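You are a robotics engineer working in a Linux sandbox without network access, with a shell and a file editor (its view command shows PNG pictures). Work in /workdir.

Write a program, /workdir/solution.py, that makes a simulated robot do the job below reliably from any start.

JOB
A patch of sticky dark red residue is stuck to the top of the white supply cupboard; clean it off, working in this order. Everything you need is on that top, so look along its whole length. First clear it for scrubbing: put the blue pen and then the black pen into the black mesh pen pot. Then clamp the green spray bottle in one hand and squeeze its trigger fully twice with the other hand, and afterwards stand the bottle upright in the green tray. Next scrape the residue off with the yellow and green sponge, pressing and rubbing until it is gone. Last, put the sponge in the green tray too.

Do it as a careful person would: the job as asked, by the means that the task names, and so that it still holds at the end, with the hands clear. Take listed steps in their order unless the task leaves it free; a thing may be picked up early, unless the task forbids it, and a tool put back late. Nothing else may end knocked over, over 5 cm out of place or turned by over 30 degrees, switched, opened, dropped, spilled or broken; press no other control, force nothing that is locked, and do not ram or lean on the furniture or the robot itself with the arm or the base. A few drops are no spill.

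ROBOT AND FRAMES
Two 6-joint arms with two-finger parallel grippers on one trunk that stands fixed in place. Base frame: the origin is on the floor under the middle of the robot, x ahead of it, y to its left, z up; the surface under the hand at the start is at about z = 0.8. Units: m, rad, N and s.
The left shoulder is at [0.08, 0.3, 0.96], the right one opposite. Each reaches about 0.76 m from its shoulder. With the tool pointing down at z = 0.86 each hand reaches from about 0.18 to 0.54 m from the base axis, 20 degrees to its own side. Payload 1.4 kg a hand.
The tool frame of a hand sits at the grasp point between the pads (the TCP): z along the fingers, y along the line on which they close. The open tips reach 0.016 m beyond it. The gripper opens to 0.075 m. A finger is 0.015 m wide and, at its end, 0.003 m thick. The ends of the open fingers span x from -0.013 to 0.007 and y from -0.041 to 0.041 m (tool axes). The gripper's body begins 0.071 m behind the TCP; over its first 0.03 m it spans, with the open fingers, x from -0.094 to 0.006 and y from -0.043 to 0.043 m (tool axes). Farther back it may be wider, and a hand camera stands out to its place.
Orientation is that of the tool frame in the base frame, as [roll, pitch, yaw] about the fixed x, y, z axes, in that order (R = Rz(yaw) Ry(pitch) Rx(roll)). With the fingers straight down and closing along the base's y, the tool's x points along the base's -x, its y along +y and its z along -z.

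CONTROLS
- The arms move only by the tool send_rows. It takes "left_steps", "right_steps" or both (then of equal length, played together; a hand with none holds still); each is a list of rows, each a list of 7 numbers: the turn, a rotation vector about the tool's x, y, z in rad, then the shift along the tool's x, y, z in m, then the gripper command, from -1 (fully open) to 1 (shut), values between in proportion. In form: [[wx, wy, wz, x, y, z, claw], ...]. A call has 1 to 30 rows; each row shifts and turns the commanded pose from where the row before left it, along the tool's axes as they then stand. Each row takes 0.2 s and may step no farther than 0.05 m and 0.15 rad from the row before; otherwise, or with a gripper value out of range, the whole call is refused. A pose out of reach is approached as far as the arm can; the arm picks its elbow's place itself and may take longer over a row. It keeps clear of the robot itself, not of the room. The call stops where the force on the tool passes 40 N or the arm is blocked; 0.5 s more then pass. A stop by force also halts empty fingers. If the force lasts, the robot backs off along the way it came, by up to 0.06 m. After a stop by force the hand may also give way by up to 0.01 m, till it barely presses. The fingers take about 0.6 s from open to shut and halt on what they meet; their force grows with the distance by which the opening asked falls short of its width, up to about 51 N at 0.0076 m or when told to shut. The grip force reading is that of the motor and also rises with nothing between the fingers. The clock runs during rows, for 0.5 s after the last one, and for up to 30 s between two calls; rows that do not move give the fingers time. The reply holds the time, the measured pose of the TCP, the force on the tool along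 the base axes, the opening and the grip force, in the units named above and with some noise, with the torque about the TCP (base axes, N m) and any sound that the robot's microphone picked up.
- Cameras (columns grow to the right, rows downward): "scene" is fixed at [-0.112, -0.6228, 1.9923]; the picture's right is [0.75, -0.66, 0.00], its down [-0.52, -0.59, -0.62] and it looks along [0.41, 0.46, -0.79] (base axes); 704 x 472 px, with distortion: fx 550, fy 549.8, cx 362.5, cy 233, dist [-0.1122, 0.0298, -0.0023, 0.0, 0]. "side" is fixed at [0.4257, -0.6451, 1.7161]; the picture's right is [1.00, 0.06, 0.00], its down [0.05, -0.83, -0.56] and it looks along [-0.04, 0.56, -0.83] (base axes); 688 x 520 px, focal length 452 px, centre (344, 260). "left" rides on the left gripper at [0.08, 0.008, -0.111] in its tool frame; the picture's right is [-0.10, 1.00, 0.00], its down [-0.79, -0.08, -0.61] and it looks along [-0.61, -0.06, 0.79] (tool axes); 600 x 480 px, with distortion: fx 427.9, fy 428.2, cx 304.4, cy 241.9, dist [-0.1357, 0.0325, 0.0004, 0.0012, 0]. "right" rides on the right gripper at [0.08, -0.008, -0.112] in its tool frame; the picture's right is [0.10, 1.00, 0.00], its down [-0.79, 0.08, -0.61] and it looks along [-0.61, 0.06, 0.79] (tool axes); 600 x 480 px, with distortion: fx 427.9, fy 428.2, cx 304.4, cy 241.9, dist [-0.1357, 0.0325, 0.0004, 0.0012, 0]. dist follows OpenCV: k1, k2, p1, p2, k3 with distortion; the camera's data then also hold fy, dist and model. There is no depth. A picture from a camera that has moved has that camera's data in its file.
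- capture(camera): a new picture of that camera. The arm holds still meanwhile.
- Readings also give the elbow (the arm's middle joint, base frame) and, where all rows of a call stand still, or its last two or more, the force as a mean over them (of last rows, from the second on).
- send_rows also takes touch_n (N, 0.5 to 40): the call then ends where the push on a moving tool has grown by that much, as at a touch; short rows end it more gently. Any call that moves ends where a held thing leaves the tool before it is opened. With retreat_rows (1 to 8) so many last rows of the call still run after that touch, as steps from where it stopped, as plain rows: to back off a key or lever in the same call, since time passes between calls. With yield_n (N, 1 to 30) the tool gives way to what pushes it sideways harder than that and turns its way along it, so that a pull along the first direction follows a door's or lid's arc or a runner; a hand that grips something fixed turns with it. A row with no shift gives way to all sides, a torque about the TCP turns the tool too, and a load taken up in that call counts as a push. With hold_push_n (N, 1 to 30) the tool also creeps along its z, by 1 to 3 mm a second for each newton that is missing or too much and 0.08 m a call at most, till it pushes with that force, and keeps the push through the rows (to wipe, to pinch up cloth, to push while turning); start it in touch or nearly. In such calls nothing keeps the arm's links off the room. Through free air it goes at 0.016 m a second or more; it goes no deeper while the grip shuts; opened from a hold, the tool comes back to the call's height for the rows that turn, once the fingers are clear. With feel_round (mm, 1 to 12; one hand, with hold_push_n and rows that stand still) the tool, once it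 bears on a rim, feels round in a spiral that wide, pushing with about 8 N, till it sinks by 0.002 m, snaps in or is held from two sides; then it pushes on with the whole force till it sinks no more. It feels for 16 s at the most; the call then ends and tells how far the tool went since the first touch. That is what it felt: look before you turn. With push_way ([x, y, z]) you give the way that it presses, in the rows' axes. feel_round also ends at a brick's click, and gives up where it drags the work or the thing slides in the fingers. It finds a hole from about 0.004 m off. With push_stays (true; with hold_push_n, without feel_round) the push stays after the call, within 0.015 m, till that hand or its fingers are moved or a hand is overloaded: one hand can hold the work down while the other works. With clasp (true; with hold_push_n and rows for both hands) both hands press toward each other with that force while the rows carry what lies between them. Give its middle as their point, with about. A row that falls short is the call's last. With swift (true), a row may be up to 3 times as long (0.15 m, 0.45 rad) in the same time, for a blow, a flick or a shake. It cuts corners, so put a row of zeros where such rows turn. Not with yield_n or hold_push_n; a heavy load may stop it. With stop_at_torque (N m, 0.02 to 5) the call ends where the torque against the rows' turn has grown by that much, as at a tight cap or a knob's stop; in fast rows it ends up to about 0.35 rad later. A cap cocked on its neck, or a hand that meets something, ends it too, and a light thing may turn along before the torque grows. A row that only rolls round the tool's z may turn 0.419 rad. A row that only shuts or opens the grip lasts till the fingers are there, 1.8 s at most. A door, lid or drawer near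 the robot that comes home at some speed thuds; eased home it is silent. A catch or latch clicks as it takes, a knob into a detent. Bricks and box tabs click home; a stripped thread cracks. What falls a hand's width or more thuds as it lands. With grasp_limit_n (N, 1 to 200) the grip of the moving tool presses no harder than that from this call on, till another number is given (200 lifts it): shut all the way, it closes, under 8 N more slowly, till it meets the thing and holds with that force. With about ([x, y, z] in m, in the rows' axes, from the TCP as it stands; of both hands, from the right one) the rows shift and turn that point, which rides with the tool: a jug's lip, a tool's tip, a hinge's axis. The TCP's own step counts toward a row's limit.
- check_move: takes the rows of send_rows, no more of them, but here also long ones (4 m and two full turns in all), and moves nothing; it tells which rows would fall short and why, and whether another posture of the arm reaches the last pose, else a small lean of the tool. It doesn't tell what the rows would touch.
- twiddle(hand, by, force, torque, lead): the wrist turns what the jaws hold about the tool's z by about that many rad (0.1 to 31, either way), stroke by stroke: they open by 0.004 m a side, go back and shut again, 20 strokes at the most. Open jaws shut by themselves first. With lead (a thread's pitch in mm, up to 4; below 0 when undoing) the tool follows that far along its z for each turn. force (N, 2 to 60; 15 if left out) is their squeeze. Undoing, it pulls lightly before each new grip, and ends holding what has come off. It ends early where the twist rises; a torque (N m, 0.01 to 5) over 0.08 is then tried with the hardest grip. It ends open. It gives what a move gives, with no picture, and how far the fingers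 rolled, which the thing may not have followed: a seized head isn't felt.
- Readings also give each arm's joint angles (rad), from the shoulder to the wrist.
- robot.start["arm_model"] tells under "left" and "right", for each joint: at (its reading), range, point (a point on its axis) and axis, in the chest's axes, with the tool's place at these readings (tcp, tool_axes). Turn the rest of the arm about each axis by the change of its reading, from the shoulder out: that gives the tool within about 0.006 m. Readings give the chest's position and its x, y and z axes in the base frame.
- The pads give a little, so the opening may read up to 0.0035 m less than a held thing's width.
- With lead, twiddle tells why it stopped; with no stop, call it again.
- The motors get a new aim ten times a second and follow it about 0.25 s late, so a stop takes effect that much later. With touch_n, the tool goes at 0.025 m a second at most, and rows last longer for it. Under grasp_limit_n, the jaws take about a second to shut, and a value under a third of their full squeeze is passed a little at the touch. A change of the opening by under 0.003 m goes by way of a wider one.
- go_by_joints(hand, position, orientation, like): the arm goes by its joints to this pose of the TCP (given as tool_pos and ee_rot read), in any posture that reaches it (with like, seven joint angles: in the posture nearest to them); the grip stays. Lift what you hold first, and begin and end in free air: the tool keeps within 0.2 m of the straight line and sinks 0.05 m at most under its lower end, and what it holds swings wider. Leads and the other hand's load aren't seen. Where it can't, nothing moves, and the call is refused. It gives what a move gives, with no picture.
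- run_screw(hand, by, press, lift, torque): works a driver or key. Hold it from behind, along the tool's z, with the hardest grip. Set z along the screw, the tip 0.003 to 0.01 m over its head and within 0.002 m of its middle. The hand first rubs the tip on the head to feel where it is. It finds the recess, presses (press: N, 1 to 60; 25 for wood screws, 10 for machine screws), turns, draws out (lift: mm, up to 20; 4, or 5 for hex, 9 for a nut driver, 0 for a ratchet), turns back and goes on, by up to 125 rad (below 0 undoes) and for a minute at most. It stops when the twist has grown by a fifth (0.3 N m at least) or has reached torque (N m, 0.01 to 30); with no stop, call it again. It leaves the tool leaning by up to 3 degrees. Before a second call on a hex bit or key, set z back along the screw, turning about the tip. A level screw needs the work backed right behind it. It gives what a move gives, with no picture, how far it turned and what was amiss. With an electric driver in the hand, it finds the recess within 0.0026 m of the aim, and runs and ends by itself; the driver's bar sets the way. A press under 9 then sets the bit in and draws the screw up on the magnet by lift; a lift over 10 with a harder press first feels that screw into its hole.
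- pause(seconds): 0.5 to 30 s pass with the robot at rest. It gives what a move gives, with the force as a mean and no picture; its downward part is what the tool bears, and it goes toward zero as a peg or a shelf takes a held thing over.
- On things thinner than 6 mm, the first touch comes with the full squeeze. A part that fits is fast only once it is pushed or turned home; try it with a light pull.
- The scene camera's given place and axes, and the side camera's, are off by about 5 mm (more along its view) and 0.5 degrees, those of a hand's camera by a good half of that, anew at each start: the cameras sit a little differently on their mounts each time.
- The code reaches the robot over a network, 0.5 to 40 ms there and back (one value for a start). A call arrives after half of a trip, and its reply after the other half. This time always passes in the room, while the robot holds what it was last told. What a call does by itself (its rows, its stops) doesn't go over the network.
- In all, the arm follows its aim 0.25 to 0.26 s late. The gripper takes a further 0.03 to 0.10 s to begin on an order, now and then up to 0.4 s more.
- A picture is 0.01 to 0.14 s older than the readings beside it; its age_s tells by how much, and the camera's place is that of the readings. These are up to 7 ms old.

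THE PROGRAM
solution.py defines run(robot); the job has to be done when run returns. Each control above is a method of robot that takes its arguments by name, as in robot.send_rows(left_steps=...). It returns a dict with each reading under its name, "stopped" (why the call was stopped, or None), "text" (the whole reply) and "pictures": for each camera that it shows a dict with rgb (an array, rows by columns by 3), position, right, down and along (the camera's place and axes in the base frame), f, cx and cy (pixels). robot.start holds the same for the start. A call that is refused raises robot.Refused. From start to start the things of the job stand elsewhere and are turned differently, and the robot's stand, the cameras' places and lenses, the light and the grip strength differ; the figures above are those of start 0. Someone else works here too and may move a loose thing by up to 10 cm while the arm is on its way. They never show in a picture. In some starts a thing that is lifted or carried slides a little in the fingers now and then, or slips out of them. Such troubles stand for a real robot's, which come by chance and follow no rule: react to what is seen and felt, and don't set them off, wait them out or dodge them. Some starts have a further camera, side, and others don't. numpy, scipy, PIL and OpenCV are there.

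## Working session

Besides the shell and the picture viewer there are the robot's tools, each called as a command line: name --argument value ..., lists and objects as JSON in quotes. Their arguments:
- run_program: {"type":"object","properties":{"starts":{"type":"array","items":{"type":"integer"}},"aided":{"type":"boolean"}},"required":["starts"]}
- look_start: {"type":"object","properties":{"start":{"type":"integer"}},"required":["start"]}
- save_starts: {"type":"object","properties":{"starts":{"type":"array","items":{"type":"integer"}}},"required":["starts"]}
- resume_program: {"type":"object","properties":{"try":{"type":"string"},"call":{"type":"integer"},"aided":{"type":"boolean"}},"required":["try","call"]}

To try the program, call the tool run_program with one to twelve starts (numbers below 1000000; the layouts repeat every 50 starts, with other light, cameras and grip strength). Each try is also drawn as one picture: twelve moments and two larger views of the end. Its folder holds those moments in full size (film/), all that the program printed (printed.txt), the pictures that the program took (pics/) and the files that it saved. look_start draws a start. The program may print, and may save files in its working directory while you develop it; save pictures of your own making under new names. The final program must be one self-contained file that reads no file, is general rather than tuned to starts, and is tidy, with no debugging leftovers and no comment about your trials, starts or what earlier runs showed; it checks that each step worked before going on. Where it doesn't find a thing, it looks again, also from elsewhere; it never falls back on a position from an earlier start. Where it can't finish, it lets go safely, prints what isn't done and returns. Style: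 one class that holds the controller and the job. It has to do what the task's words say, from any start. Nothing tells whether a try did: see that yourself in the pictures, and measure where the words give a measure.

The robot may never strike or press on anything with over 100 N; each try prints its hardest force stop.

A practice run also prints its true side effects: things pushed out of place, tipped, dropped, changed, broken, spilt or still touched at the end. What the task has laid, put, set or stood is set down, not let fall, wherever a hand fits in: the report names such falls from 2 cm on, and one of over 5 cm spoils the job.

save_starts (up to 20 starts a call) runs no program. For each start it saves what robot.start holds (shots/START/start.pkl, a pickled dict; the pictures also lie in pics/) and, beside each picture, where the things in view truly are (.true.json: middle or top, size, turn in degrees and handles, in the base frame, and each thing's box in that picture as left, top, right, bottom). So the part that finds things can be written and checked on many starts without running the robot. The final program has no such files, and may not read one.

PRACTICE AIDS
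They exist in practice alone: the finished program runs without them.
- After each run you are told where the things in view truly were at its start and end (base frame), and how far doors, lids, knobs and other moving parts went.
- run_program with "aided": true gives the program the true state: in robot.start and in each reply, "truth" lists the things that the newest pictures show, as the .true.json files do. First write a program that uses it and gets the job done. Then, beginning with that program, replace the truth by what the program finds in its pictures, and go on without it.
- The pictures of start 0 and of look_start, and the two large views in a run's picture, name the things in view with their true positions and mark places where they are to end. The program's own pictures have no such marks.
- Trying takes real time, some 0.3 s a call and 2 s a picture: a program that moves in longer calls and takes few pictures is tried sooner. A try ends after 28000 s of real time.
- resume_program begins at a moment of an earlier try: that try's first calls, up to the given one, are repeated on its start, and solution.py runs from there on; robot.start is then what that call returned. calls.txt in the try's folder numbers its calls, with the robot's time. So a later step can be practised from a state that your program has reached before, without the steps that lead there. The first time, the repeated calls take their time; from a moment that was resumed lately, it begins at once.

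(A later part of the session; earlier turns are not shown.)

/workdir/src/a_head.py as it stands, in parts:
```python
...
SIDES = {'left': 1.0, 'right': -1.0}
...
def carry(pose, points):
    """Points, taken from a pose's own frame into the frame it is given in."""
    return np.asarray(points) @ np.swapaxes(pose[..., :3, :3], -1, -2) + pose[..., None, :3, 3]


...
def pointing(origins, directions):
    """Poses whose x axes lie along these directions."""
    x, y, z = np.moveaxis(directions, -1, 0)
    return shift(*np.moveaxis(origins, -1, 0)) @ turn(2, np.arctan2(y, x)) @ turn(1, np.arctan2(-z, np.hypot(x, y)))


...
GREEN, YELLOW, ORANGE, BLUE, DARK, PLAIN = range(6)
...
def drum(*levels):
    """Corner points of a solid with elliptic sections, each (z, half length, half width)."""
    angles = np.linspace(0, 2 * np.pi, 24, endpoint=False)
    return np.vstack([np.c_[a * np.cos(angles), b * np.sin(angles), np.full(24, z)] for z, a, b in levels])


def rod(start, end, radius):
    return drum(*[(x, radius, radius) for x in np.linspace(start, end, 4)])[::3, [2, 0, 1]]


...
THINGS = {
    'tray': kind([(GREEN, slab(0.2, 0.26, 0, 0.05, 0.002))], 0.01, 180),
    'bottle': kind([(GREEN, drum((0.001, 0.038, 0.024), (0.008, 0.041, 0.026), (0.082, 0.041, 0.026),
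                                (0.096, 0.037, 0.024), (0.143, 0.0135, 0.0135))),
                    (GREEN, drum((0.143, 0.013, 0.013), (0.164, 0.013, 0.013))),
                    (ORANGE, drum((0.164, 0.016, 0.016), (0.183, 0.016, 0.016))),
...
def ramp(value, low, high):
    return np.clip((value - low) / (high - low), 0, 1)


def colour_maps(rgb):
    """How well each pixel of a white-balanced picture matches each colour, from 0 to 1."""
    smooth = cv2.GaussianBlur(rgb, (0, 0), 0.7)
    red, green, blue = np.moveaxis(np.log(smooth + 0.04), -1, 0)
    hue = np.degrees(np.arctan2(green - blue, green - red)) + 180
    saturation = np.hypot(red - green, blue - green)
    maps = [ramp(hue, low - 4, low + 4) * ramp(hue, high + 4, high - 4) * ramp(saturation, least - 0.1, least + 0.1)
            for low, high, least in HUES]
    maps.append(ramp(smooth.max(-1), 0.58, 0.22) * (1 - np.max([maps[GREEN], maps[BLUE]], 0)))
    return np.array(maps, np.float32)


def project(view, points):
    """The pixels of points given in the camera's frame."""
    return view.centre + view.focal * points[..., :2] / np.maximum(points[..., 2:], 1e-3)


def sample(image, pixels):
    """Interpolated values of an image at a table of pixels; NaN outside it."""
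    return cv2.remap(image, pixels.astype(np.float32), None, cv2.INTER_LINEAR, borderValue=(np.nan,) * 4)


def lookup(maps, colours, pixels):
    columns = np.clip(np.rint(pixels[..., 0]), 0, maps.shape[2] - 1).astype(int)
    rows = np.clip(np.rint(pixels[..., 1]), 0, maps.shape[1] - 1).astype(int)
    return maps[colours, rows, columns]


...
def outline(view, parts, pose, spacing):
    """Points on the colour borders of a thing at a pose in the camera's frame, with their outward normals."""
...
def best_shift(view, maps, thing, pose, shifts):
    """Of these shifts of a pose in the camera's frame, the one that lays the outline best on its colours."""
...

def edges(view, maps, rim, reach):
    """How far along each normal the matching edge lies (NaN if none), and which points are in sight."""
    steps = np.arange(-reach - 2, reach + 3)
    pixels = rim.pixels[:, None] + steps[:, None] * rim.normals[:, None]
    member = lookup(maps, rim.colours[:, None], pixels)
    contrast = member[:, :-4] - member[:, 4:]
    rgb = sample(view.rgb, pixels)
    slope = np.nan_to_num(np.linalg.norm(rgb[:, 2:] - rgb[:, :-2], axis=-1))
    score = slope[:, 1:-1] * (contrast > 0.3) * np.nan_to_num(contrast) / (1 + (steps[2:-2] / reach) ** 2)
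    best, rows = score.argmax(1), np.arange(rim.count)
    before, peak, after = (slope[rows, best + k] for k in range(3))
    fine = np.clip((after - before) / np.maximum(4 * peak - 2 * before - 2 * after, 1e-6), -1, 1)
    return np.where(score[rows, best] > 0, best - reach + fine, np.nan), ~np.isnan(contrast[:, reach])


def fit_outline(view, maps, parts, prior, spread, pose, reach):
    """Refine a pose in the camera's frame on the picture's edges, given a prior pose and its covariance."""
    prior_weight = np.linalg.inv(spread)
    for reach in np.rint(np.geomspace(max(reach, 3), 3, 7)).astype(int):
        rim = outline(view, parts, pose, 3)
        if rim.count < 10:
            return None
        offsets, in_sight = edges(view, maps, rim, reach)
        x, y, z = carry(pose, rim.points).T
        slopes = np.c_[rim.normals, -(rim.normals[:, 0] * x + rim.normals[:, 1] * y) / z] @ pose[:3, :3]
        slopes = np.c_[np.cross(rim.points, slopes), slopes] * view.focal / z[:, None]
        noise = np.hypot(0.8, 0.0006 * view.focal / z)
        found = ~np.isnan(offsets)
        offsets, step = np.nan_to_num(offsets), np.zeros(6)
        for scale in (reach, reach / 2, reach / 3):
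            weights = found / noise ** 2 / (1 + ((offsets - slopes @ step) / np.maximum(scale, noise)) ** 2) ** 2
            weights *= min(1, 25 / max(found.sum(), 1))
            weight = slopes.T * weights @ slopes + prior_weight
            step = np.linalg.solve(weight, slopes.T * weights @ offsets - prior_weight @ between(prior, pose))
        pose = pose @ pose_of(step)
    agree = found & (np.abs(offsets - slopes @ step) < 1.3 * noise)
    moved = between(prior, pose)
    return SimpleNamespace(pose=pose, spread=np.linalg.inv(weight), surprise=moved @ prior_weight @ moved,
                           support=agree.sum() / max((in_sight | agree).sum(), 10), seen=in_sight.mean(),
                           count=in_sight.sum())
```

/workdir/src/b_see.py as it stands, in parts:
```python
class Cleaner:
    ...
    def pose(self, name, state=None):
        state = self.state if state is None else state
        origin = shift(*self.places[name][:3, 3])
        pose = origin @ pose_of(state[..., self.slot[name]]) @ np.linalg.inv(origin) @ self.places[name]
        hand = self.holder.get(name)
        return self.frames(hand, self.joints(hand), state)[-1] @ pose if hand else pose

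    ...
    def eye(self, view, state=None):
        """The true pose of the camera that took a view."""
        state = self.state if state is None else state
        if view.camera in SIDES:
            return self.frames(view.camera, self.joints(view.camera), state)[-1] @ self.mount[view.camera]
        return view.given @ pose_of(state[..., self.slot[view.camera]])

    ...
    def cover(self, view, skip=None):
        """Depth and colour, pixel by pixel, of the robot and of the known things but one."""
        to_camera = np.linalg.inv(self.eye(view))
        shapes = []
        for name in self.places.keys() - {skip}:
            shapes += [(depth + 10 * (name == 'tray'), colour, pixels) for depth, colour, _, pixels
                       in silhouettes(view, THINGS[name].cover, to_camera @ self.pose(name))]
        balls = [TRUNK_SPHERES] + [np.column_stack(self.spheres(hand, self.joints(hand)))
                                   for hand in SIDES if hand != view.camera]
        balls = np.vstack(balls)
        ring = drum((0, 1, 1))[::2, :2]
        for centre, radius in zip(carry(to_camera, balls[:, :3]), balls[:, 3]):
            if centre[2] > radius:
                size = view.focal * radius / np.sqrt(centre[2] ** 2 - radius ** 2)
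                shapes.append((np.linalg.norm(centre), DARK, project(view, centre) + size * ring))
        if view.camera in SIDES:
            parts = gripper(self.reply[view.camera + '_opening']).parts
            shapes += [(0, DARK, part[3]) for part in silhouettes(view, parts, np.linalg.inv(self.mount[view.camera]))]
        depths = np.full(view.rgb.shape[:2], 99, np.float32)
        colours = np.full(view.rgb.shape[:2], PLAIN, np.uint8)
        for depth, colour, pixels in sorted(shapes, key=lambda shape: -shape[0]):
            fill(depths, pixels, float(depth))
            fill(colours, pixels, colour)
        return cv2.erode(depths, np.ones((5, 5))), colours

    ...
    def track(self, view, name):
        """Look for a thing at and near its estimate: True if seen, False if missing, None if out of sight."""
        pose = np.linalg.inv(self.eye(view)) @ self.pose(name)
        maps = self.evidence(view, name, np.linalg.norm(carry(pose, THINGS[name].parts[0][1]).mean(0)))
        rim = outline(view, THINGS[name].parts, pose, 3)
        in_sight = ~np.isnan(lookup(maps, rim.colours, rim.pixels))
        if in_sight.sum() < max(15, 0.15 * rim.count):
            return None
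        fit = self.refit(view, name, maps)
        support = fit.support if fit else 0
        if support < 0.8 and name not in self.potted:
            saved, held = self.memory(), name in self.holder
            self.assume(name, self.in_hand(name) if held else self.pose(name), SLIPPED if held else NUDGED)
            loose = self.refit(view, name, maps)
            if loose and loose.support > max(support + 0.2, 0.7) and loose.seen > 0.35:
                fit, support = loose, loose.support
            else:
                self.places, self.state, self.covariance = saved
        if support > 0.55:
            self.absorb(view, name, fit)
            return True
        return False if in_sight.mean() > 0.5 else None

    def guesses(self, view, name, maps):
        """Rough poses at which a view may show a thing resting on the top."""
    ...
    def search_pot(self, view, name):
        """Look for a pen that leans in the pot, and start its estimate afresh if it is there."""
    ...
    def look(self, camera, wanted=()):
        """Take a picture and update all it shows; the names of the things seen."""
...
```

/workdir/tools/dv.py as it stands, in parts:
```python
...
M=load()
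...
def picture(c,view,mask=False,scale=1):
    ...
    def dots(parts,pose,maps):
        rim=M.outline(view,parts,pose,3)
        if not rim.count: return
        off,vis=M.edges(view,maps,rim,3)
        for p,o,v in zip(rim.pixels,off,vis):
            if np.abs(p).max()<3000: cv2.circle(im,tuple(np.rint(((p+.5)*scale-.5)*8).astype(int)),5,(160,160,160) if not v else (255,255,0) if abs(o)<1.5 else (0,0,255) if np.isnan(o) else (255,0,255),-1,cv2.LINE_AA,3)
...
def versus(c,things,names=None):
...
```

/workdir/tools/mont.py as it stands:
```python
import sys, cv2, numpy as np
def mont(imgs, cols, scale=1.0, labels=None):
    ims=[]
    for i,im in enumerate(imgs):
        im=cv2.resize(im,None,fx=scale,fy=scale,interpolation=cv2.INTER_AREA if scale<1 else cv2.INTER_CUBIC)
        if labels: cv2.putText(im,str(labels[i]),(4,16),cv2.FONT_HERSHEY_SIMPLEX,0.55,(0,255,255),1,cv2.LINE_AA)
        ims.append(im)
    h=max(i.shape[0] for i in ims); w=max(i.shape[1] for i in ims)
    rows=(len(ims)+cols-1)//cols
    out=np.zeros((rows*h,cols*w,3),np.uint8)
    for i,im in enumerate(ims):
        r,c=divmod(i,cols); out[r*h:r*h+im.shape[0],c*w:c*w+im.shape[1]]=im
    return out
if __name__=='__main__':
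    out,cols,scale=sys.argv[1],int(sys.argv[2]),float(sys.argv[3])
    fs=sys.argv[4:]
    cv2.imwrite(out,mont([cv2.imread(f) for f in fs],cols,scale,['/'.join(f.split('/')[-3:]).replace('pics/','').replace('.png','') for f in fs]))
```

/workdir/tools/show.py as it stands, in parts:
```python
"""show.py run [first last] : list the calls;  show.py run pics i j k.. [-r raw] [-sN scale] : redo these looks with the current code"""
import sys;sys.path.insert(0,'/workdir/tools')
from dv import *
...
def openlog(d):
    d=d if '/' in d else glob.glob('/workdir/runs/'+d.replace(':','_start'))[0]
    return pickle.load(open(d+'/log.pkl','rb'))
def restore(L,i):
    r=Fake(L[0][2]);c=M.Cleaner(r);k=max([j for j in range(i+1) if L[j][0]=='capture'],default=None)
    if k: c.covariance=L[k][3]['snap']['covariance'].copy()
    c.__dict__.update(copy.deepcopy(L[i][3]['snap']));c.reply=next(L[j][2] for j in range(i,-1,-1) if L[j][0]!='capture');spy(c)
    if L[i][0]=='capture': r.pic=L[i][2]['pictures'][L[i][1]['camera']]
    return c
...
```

run_program --starts '[0]' --aided true

```text
start 0: the program ran to its end; ended at 335 s after 165 calls; force stops 0; side effects: none; picture: runs/016_start0/film.png
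truly, at the start (base frame, m): pen middle [0.406, 0.206, 0.805], turned 28.0 degrees; pen pot middle [0.664, 0.173, 0.849], turned 0.0 degrees; pen middle [0.372, 0.027, 0.805], turned 56.0 degrees; small spray bottle middle [0.448, -0.1, 0.912], turned -180.0 degrees; small spray bottle trigger middle [0.479, -0.1, 0.98], turned to -0.0 degrees (shut 0.0, open 20.0); returns tray top [0.624, -0.085, 0.803], turned 2.0 degrees; sponge middle [0.427, -0.447, 0.816]; returns tray middle [0.624, -0.085, 0.825], turned -178.0 degrees; packed tray middle [0.476, 0.5, 0.755], turned -90.0 degrees; whiteboard wiper middle [0.62, -0.4, 0.814], turned -180.0 degrees; right supply cupboard door middle [0.325, -0.299, 0.541], turned to 0.0 degrees (shut 0.0, open 108.0); left supply cupboard door middle [0.325, 0.099, 0.541], turned to 0.0 degrees (shut 0.0, open 108.0)
truly, at the end (base frame, m): pen middle [0.668, 0.164, 0.863], turned -18.0 degrees; pen pot middle [0.664, 0.173, 0.849], turned 0.0 degrees; pen middle [0.672, 0.175, 0.862], turned -21.0 degrees; small spray bottle middle [0.448, -0.1, 0.912], turned -180.0 degrees; small spray bottle trigger middle [0.479, -0.1, 0.98], turned to -0.0 degrees (shut 0.0, open 20.0); returns tray top [0.624, -0.085, 0.803], turned 2.0 degrees; sponge middle [0.427, -0.447, 0.816]; returns tray middle [0.624, -0.085, 0.825], turned -178.0 degrees
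truly, parts that move: small spray bottle trigger turns from 0 (shut) to 20 (open) degrees: -0 at the start, -0 to -0 on the way, -0 at the end; right supply cupboard door turns from 0 (shut) to 108 (open) degrees: 0 at the start, 0 to 0 on the way, 0 at the end; left supply cupboard door turns from 0 (shut) to 108 (open) degrees: 0 at the start, 0 to 0 on the way, 0 at the end
setback: the black pen has moved
setback: the black pen has moved
setback: the black pen has moved
setback: the black pen has moved
setback: the black pen missed the pot
setback: the black pen is not to be found
not done: the black pen into the pot; two squeezes of the trigger; the bottle into the tray; scrubbing off the residue; the sponge into the tray
cpu 95
```

```bash
cd /workdir; cat runs/016_start0/notes.txt; python3 tools/show.py 016:0 9 125 | grep PIC | cut -c1-150; python3 tools/show.py 016:0 pics 30:115 -h -s.5
```

```text
11: pen grip 0.2086 0.07095 0.0006625
22: blue pen spot 0.3453
38: pen grip 0.4612 0.2086 -0.003756
46: SETBACK the black pen has moved
51: pen grip 0.398 0.2143 -0.0001227
59: SETBACK the black pen has moved
66: pen grip 0.4037 0.2017 -0.004042
74: SETBACK the black pen has moved
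79: pen grip 0.5243 0.1894 -0.001289
87: SETBACK the black pen has moved
92: pen grip 0.4184 0.195 -0.002801
104: black pen spot 0.913
122: pen not seen in pot
136: SETBACK the black pen missed the pot
161: SETBACK the black pen is not to be found
10 PIC left inspect<tour<find<lift_pen<stow_pen :: tra 0 4 0 | pot -2 5 0 | blu -4 3 -0 | bla -3 1 -0 
13 PIC left check<reach_for<lift_pen<stow_pen<attempt :: blu -5 4 -0 
15 PIC left check<reach_for<lift_pen<stow_pen<attempt :: blu -5 5 -0 
18 PIC left check<reach_for<lift_pen<stow_pen<attempt :: blu -6 5 -0 
21 PIC left lift_pen<stow_pen<attempt<work :: blu* -5 5 -1 
24 PIC left stow_pen<attempt<work :: blu* -2 5 7 t81/80 
25 PIC scene glance<stow_pen<attempt<work :: tra -1 5 0 | bot -2 4 0 | spo 3 4 0 | pot -3 6 0 | bla -4 2 -0 UNSEEN
26 PIC side glance<stow_pen<attempt<work :: tra -1 4 0 | bot -1 3 0 | pot -3 6 0 | blu* -3 4 4 t81/80 | bla -5 1 0 
29 PIC left stow_pen<attempt<work :: pot -4 5 0 UNSEEN
33 PIC left inspect<check_pen<stow_pen<attempt<work :: pot -4 5 0 
35 PIC left inspect<tour<find<lift_pen<stow_pen :: tra -0 3 -0 | bot -1 2 0 
37 PIC left inspect<tour<find<lift_pen<stow_pen :: tra -1 3 0 | bot -1 2 0 | bla -5 0 -0 
40 PIC left check<reach_for<lift_pen<stow_pen<attempt :: bla -5 -0 -0 
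42 PIC left check<reach_for<lift_pen<stow_pen<attempt :: bla -5 -0 -0 
45 PIC left check<reach_for<lift_pen<stow_pen<attempt ::  
50 PIC left inspect<tour<find<lift_pen<stow_pen :: tra -1 3 0 | pot -3 4 0 | bla -5 -0 -0 
53 PIC left check<reach_for<lift_pen<stow_pen<attempt :: bla -5 -0 -0 
55 PIC left check<reach_for<lift_pen<stow_pen<attempt :: bla -5 -0 -0 
58 PIC left check<reach_for<lift_pen<stow_pen<attempt ::  
63 PIC left inspect<tour<find<lift_pen<stow_pen ::  
65 PIC left inspect<tour<find<lift_pen<stow_pen :: tra 0 3 0 | bot -0 3 0 | bla -5 -0 -0 
68 PIC left check<reach_for<lift_pen<stow_pen<attempt :: bla -5 -0 -0 
70 PIC left check<reach_for<lift_pen<stow_pen<attempt :: bla -5 -0 -0 
73 PIC left check<reach_for<lift_pen<stow_pen<attempt ::  
78 PIC left inspect<tour<find<lift_pen<stow_pen :: bla -5 -0 -0 
81 PIC left check<reach_for<lift_pen<stow_pen<attempt :: bla -5 -0 -0 
83 PIC left check<reach_for<lift_pen<stow_pen<attempt :: bla -6 -0 -0 
86 PIC left check<reach_for<lift_pen<stow_pen<attempt ::  
91 PIC left inspect<tour<find<lift_pen<stow_pen :: tra -0 3 0 | bot -1 5 0 | spo 3 2 0 | bla -5 -1 0 
94 PIC left check<reach_for<lift_pen<stow_pen<attempt :: bla -5 -1 0 
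96 PIC left check<reach_for<lift_pen<stow_pen<attempt :: bla -5 -1 0 
100 PIC left check<reach_for<lift_pen<stow_pen<attempt :: bla -5 -1 0 
103 PIC left lift_pen<stow_pen<attempt<work :: bla* -4 2 -2 
106 PIC left stow_pen<attempt<work :: bla* 1 7 -1 t89/89 
107 PIC scene glance<stow_pen<attempt<work :: tra -0 3 0 | bot -2 4 0 | spo 4 2 0 | pot -2 5 0 UNSEEN
108 PIC side glance<stow_pen<attempt<work :: tra -0 3 0 | bot -1 3 -0 | spo -2 1 0 | pot -2 5 0 | bla* -2 6 -2 t89/89 
113 PIC left stow_pen<attempt<work :: pot -2 4 0 UNSEEN
117 PIC left inspect<check_pen<stow_pen<attempt<work :: pot -2 4 0 
119 PIC left inspect<check_pen<stow_pen<attempt<work :: pot -2 4 0 
121 PIC left inspect<check_pen<stow_pen<attempt<work :: tra -1 3 0 
123 PIC left inspect<tour<check_pen<stow_pen<attempt :: tra -1 3 0 | bot -1 3 -0 | spo -1 1 0 | pot -3 4 0 
```

View /workdir/view/a.png

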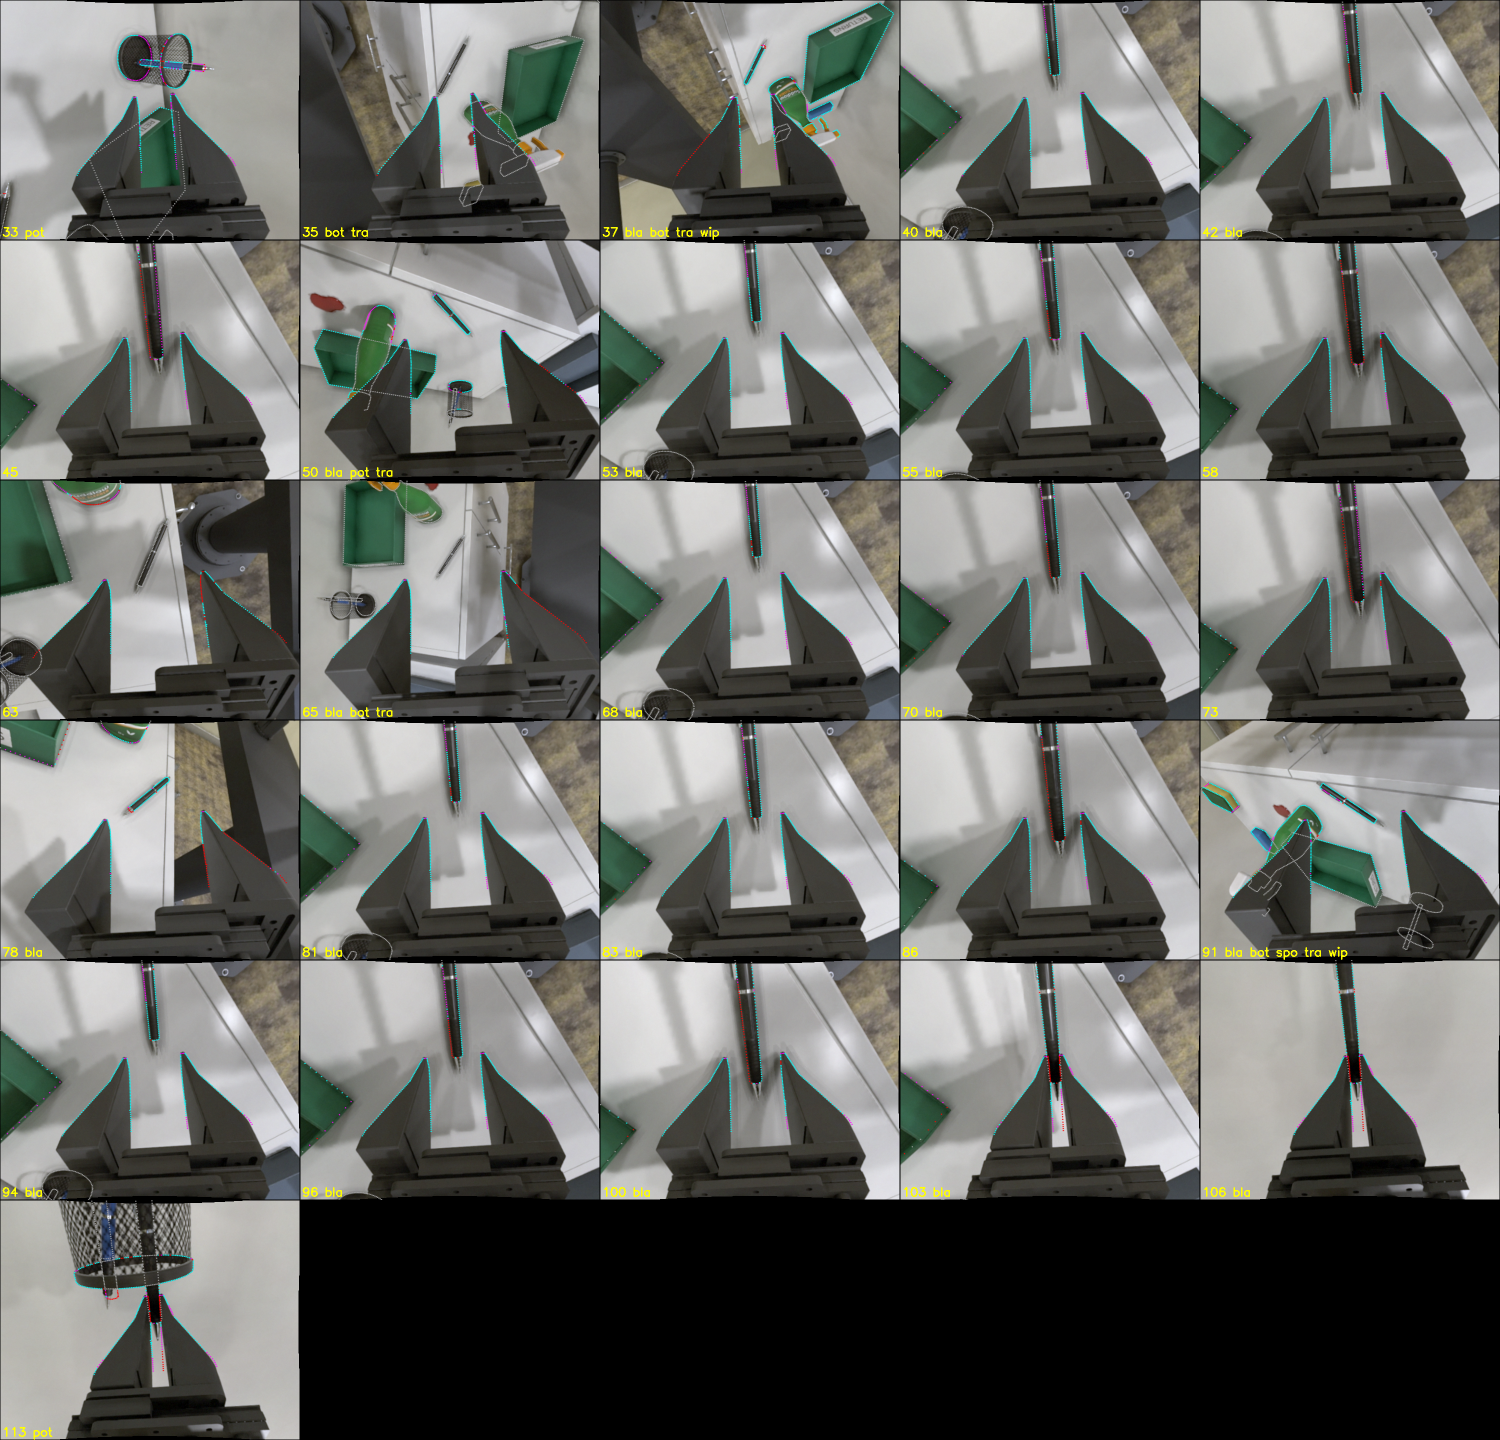

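```bash
cd /workdir; python3 - <<'E'
p='/workdir/src/a_head.py';s=open(p).read()
a=s.index("def edges(");b=s.index("def fit_outline")
s=s[:a]+'''def edges(view, maps, rim, reach, unit=1.0):
    """How many pixels along each normal the matching edge lies (NaN if none), and which points are in sight."""
    steps = np.arange(-reach - 2, reach + 3)
    pixels = rim.pixels[:, None] + unit * steps[:, None] * rim.normals[:, None]
    member = lookup(maps, rim.colours[:, None], pixels)
    contrast = member[:, :-4] - member[:, 4:]
    rgb = sample(view.rgb, pixels)
    slope = np.nan_to_num(np.linalg.norm(rgb[:, 2:] - rgb[:, :-2], axis=-1))
    score = slope[:, 1:-1] * (contrast > 0.25) * np.nan_to_num(contrast) / (1 + (steps[2:-2] / reach) ** 2)
    best, rows = score.argmax(1), np.arange(rim.count)
    before, peak, after = (slope[rows, best + k] for k in range(3))
    fine = np.clip((after - before) / np.maximum(4 * peak - 2 * before - 2 * after, 1e-6), -1, 1)
    return np.where(score[rows, best] > 0, unit * (best - reach + fine), np.nan), ~np.isnan(contrast[:, reach])


'''+s[b:]
s=s.replace("""    for reach in np.rint(np.geomspace(max(reach, 3), 3, 7)).astype(int):
        rim = outline(view, parts, pose, 3)
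        if rim.count < 10:
            return None
        offsets, in_sight = edges(view, maps, rim, reach)
        x, y, z = carry(pose, rim.points).T
""","""    unit = np.clip(0.0006 * view.focal / np.linalg.norm(carry(pose, parts[0][1]).mean(0)), 1, 2.5)
    for reach in np.rint(np.geomspace(max(reach / unit, 3), 3, 7)).astype(int):
        rim = outline(view, parts, pose, 3)
        if rim.count < 10:
            return None
        offsets, in_sight = edges(view, maps, rim, reach, unit)
        x, y, z = carry(pose, rim.points).T
""").replace("for scale in (reach, reach / 2, reach / 3):","for scale in unit * reach / np.arange(1, 4):")
s=s.replace("""    maps.append(ramp(smooth.max(-1), 0.58, 0.22) * (1 - np.max([maps[GREEN], maps[BLUE]], 0)))
""","""    darkness = np.interp(smooth.max(-1), (0.08, 0.3, 0.6), (1.3, 0.7, 0))
    maps.append(darkness * (1 - np.max([maps[GREEN], maps[BLUE]], 0)))
""")
open(p,'w').write(s)
p='/workdir/src/b_see.py';s=open(p).read()
a=s.index("        ring = drum((0, 1, 1))[::2, :2]");b=s.index("        if view.camera in SIDES:\n            parts = gripper")
s=s[:a]+'''        centres = carry(to_camera, balls[:, :3])
        discs = carry(pointing(centres, centres), balls[:, 3, None, None] * rod(0, 0, 1.05)[:8])
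        shapes += [(np.linalg.norm(disc[0]), DARK, project(view, disc)) for disc in discs if disc[:, 2].min() > 0.02]
'''+s[b:]
s=s.replace("""            return True
        return False if in_sight.mean() > 0.5 else None""","""            return True
        if best_shift(view, maps, THINGS[name], pose, np.zeros((1, 3))).score > 0.1 + 0.5 * in_sight.mean():
            return True
        return False if in_sight.mean() > 0.5 else None""")
open(p,'w').write(s)
p='/workdir/tools/dv.py';s=open(p).read()
s=s.replace("off,vis=M.edges(view,maps,rim,3)","u=np.clip(0.0006*view.focal/np.linalg.norm(M.carry(pose,parts[0][1]).mean(0)),1,2.5);off,vis=M.edges(view,maps,rim,3,u);off=off/u")
open(p,'w').write(s)
E
cat > tools/evalu.py <<'E'
"""evalu.py runs.. : redo all looks; list things that are in sight but unseen, and wrong estimates"""
import sys;sys.path.insert(0,'/workdir/tools')
from show import *
from collections import Counter
from multiprocessing import Pool
def one(d):
    L=openlog(d);out=[];cnt=Counter()
    for i,(n,kw,rep,note) in enumerate(L):
        if n!='capture': continue
        c=restore(L,i);res={};tr=c.track
        def track(v,name): res[name]=r=tr(v,name);return r
        c.track=track;seen=c.look(kw['camera'],note['wanted'] or ());cam=kw['camera'][:2]
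        for name in M.THINGS:
            if name in seen:
                cnt[name,'ok']+=1;v=versus(c,rep.get('truth',[]),[name]).split()
                if v and np.linalg.norm(list(map(float,v[1:4])))>16: out.append(f'{i}{cam}:WRONG '+' '.join(v));cnt[name,'wrong']+=1
            elif res.get(name) is False: out.append(f'{i}{cam}:{name[:3]}'+'*'*(name in c.holder));cnt[name,'miss']+=1
    return d,out,cnt
if __name__=='__main__':
    tot=Counter()
    with Pool(2) as p:
        for d,out,cnt in p.imap(one,sys.argv[1:]): print(d,' '.join(out));tot+=cnt
    print(' | '.join('%s %d/%d/%d'%(n,tot[n,'ok'],tot[n,'miss'],tot[n,'wrong']) for n in M.THINGS))
E
export OMP_NUM_THREADS=1; time python3 tools/evalu.py 016:0 014:2; cat > /tmp/t7.py <<'E'
import sys;sys.path.insert(0,'/workdir/tools')
from show import *
ims=[]
for d in sys.argv[1:]:
    L=openlog(d)
    for i,(n,kw,rep,note) in enumerate(L):
        if n=='capture' and 'check_pen' in note['fn'] and 'tour' not in note['fn']:
            c=restore(L,i);c.look(kw['camera']);name='black pen' if 'black pen' in c.potted else 'blue pen';t=time.time();ok=c.search_pot(c.view,name)
            print(d,i,name,ok,versus(c,rep['truth'],['pot',name]),round(time.time()-t,1));v=c.view
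            m=M.project(v,M.carry(np.linalg.inv(c.eye(v))@c.pose('pot'),[(0,0,.06)]))[0];im=picture(c,v,False,2);ims.append(cv2.warpAffine(im,np.array([[1,0,200-2*m[0]],[0,1,200-2*m[1]]]),(400,400)));cv2.putText(ims[-1],f'{d} {i} {ok}',(4,16),0,.6,(0,255,255),2)
cv2.imwrite('view/a.png',mont(ims[:20],5,.9))
E
python3 /tmp/t7.py 016:0
```

```text
016:0 8si:spo 139le:bla 141le:bla 143le:pot 143le:bla 151le:bla 155le:bla 164sc:bla 165si:WRONG bla -136 158 -57 t0/93
014:2 15le:blu 39le:WRONG blu -15 7 17 t77/55 41le:WRONG blu -14 5 17 t77/55 54sc:blu 55si:blu 63le:WRONG blu 6 8 14 t77/80 83sc:blu 103sc:blu 107sc:blu 111sc:blu 122sc:blu
tray 52/0/0 | bottle 54/0/0 | sponge 35/1/0 | wiper 35/0/0 | pot 48/1/0 | blue pen 25/8/3 | black pen 43/6/1
016:0 33 blue pen True pot -3 4 0 | blu -0 5 -2 t74/68 0.9
016:0 117 black pen False pot -2 4 0 | bla -14 13 19 t89/93 0.8
016:0 119 black pen False pot -2 4 0 | bla -14 13 19 t89/93 0.6
016:0 121 black pen False pot -3 4 0 | bla -14 13 19 t89/93 1.0
real	0m37.724s
user	1m2.320s
sys	0m1.889s
```

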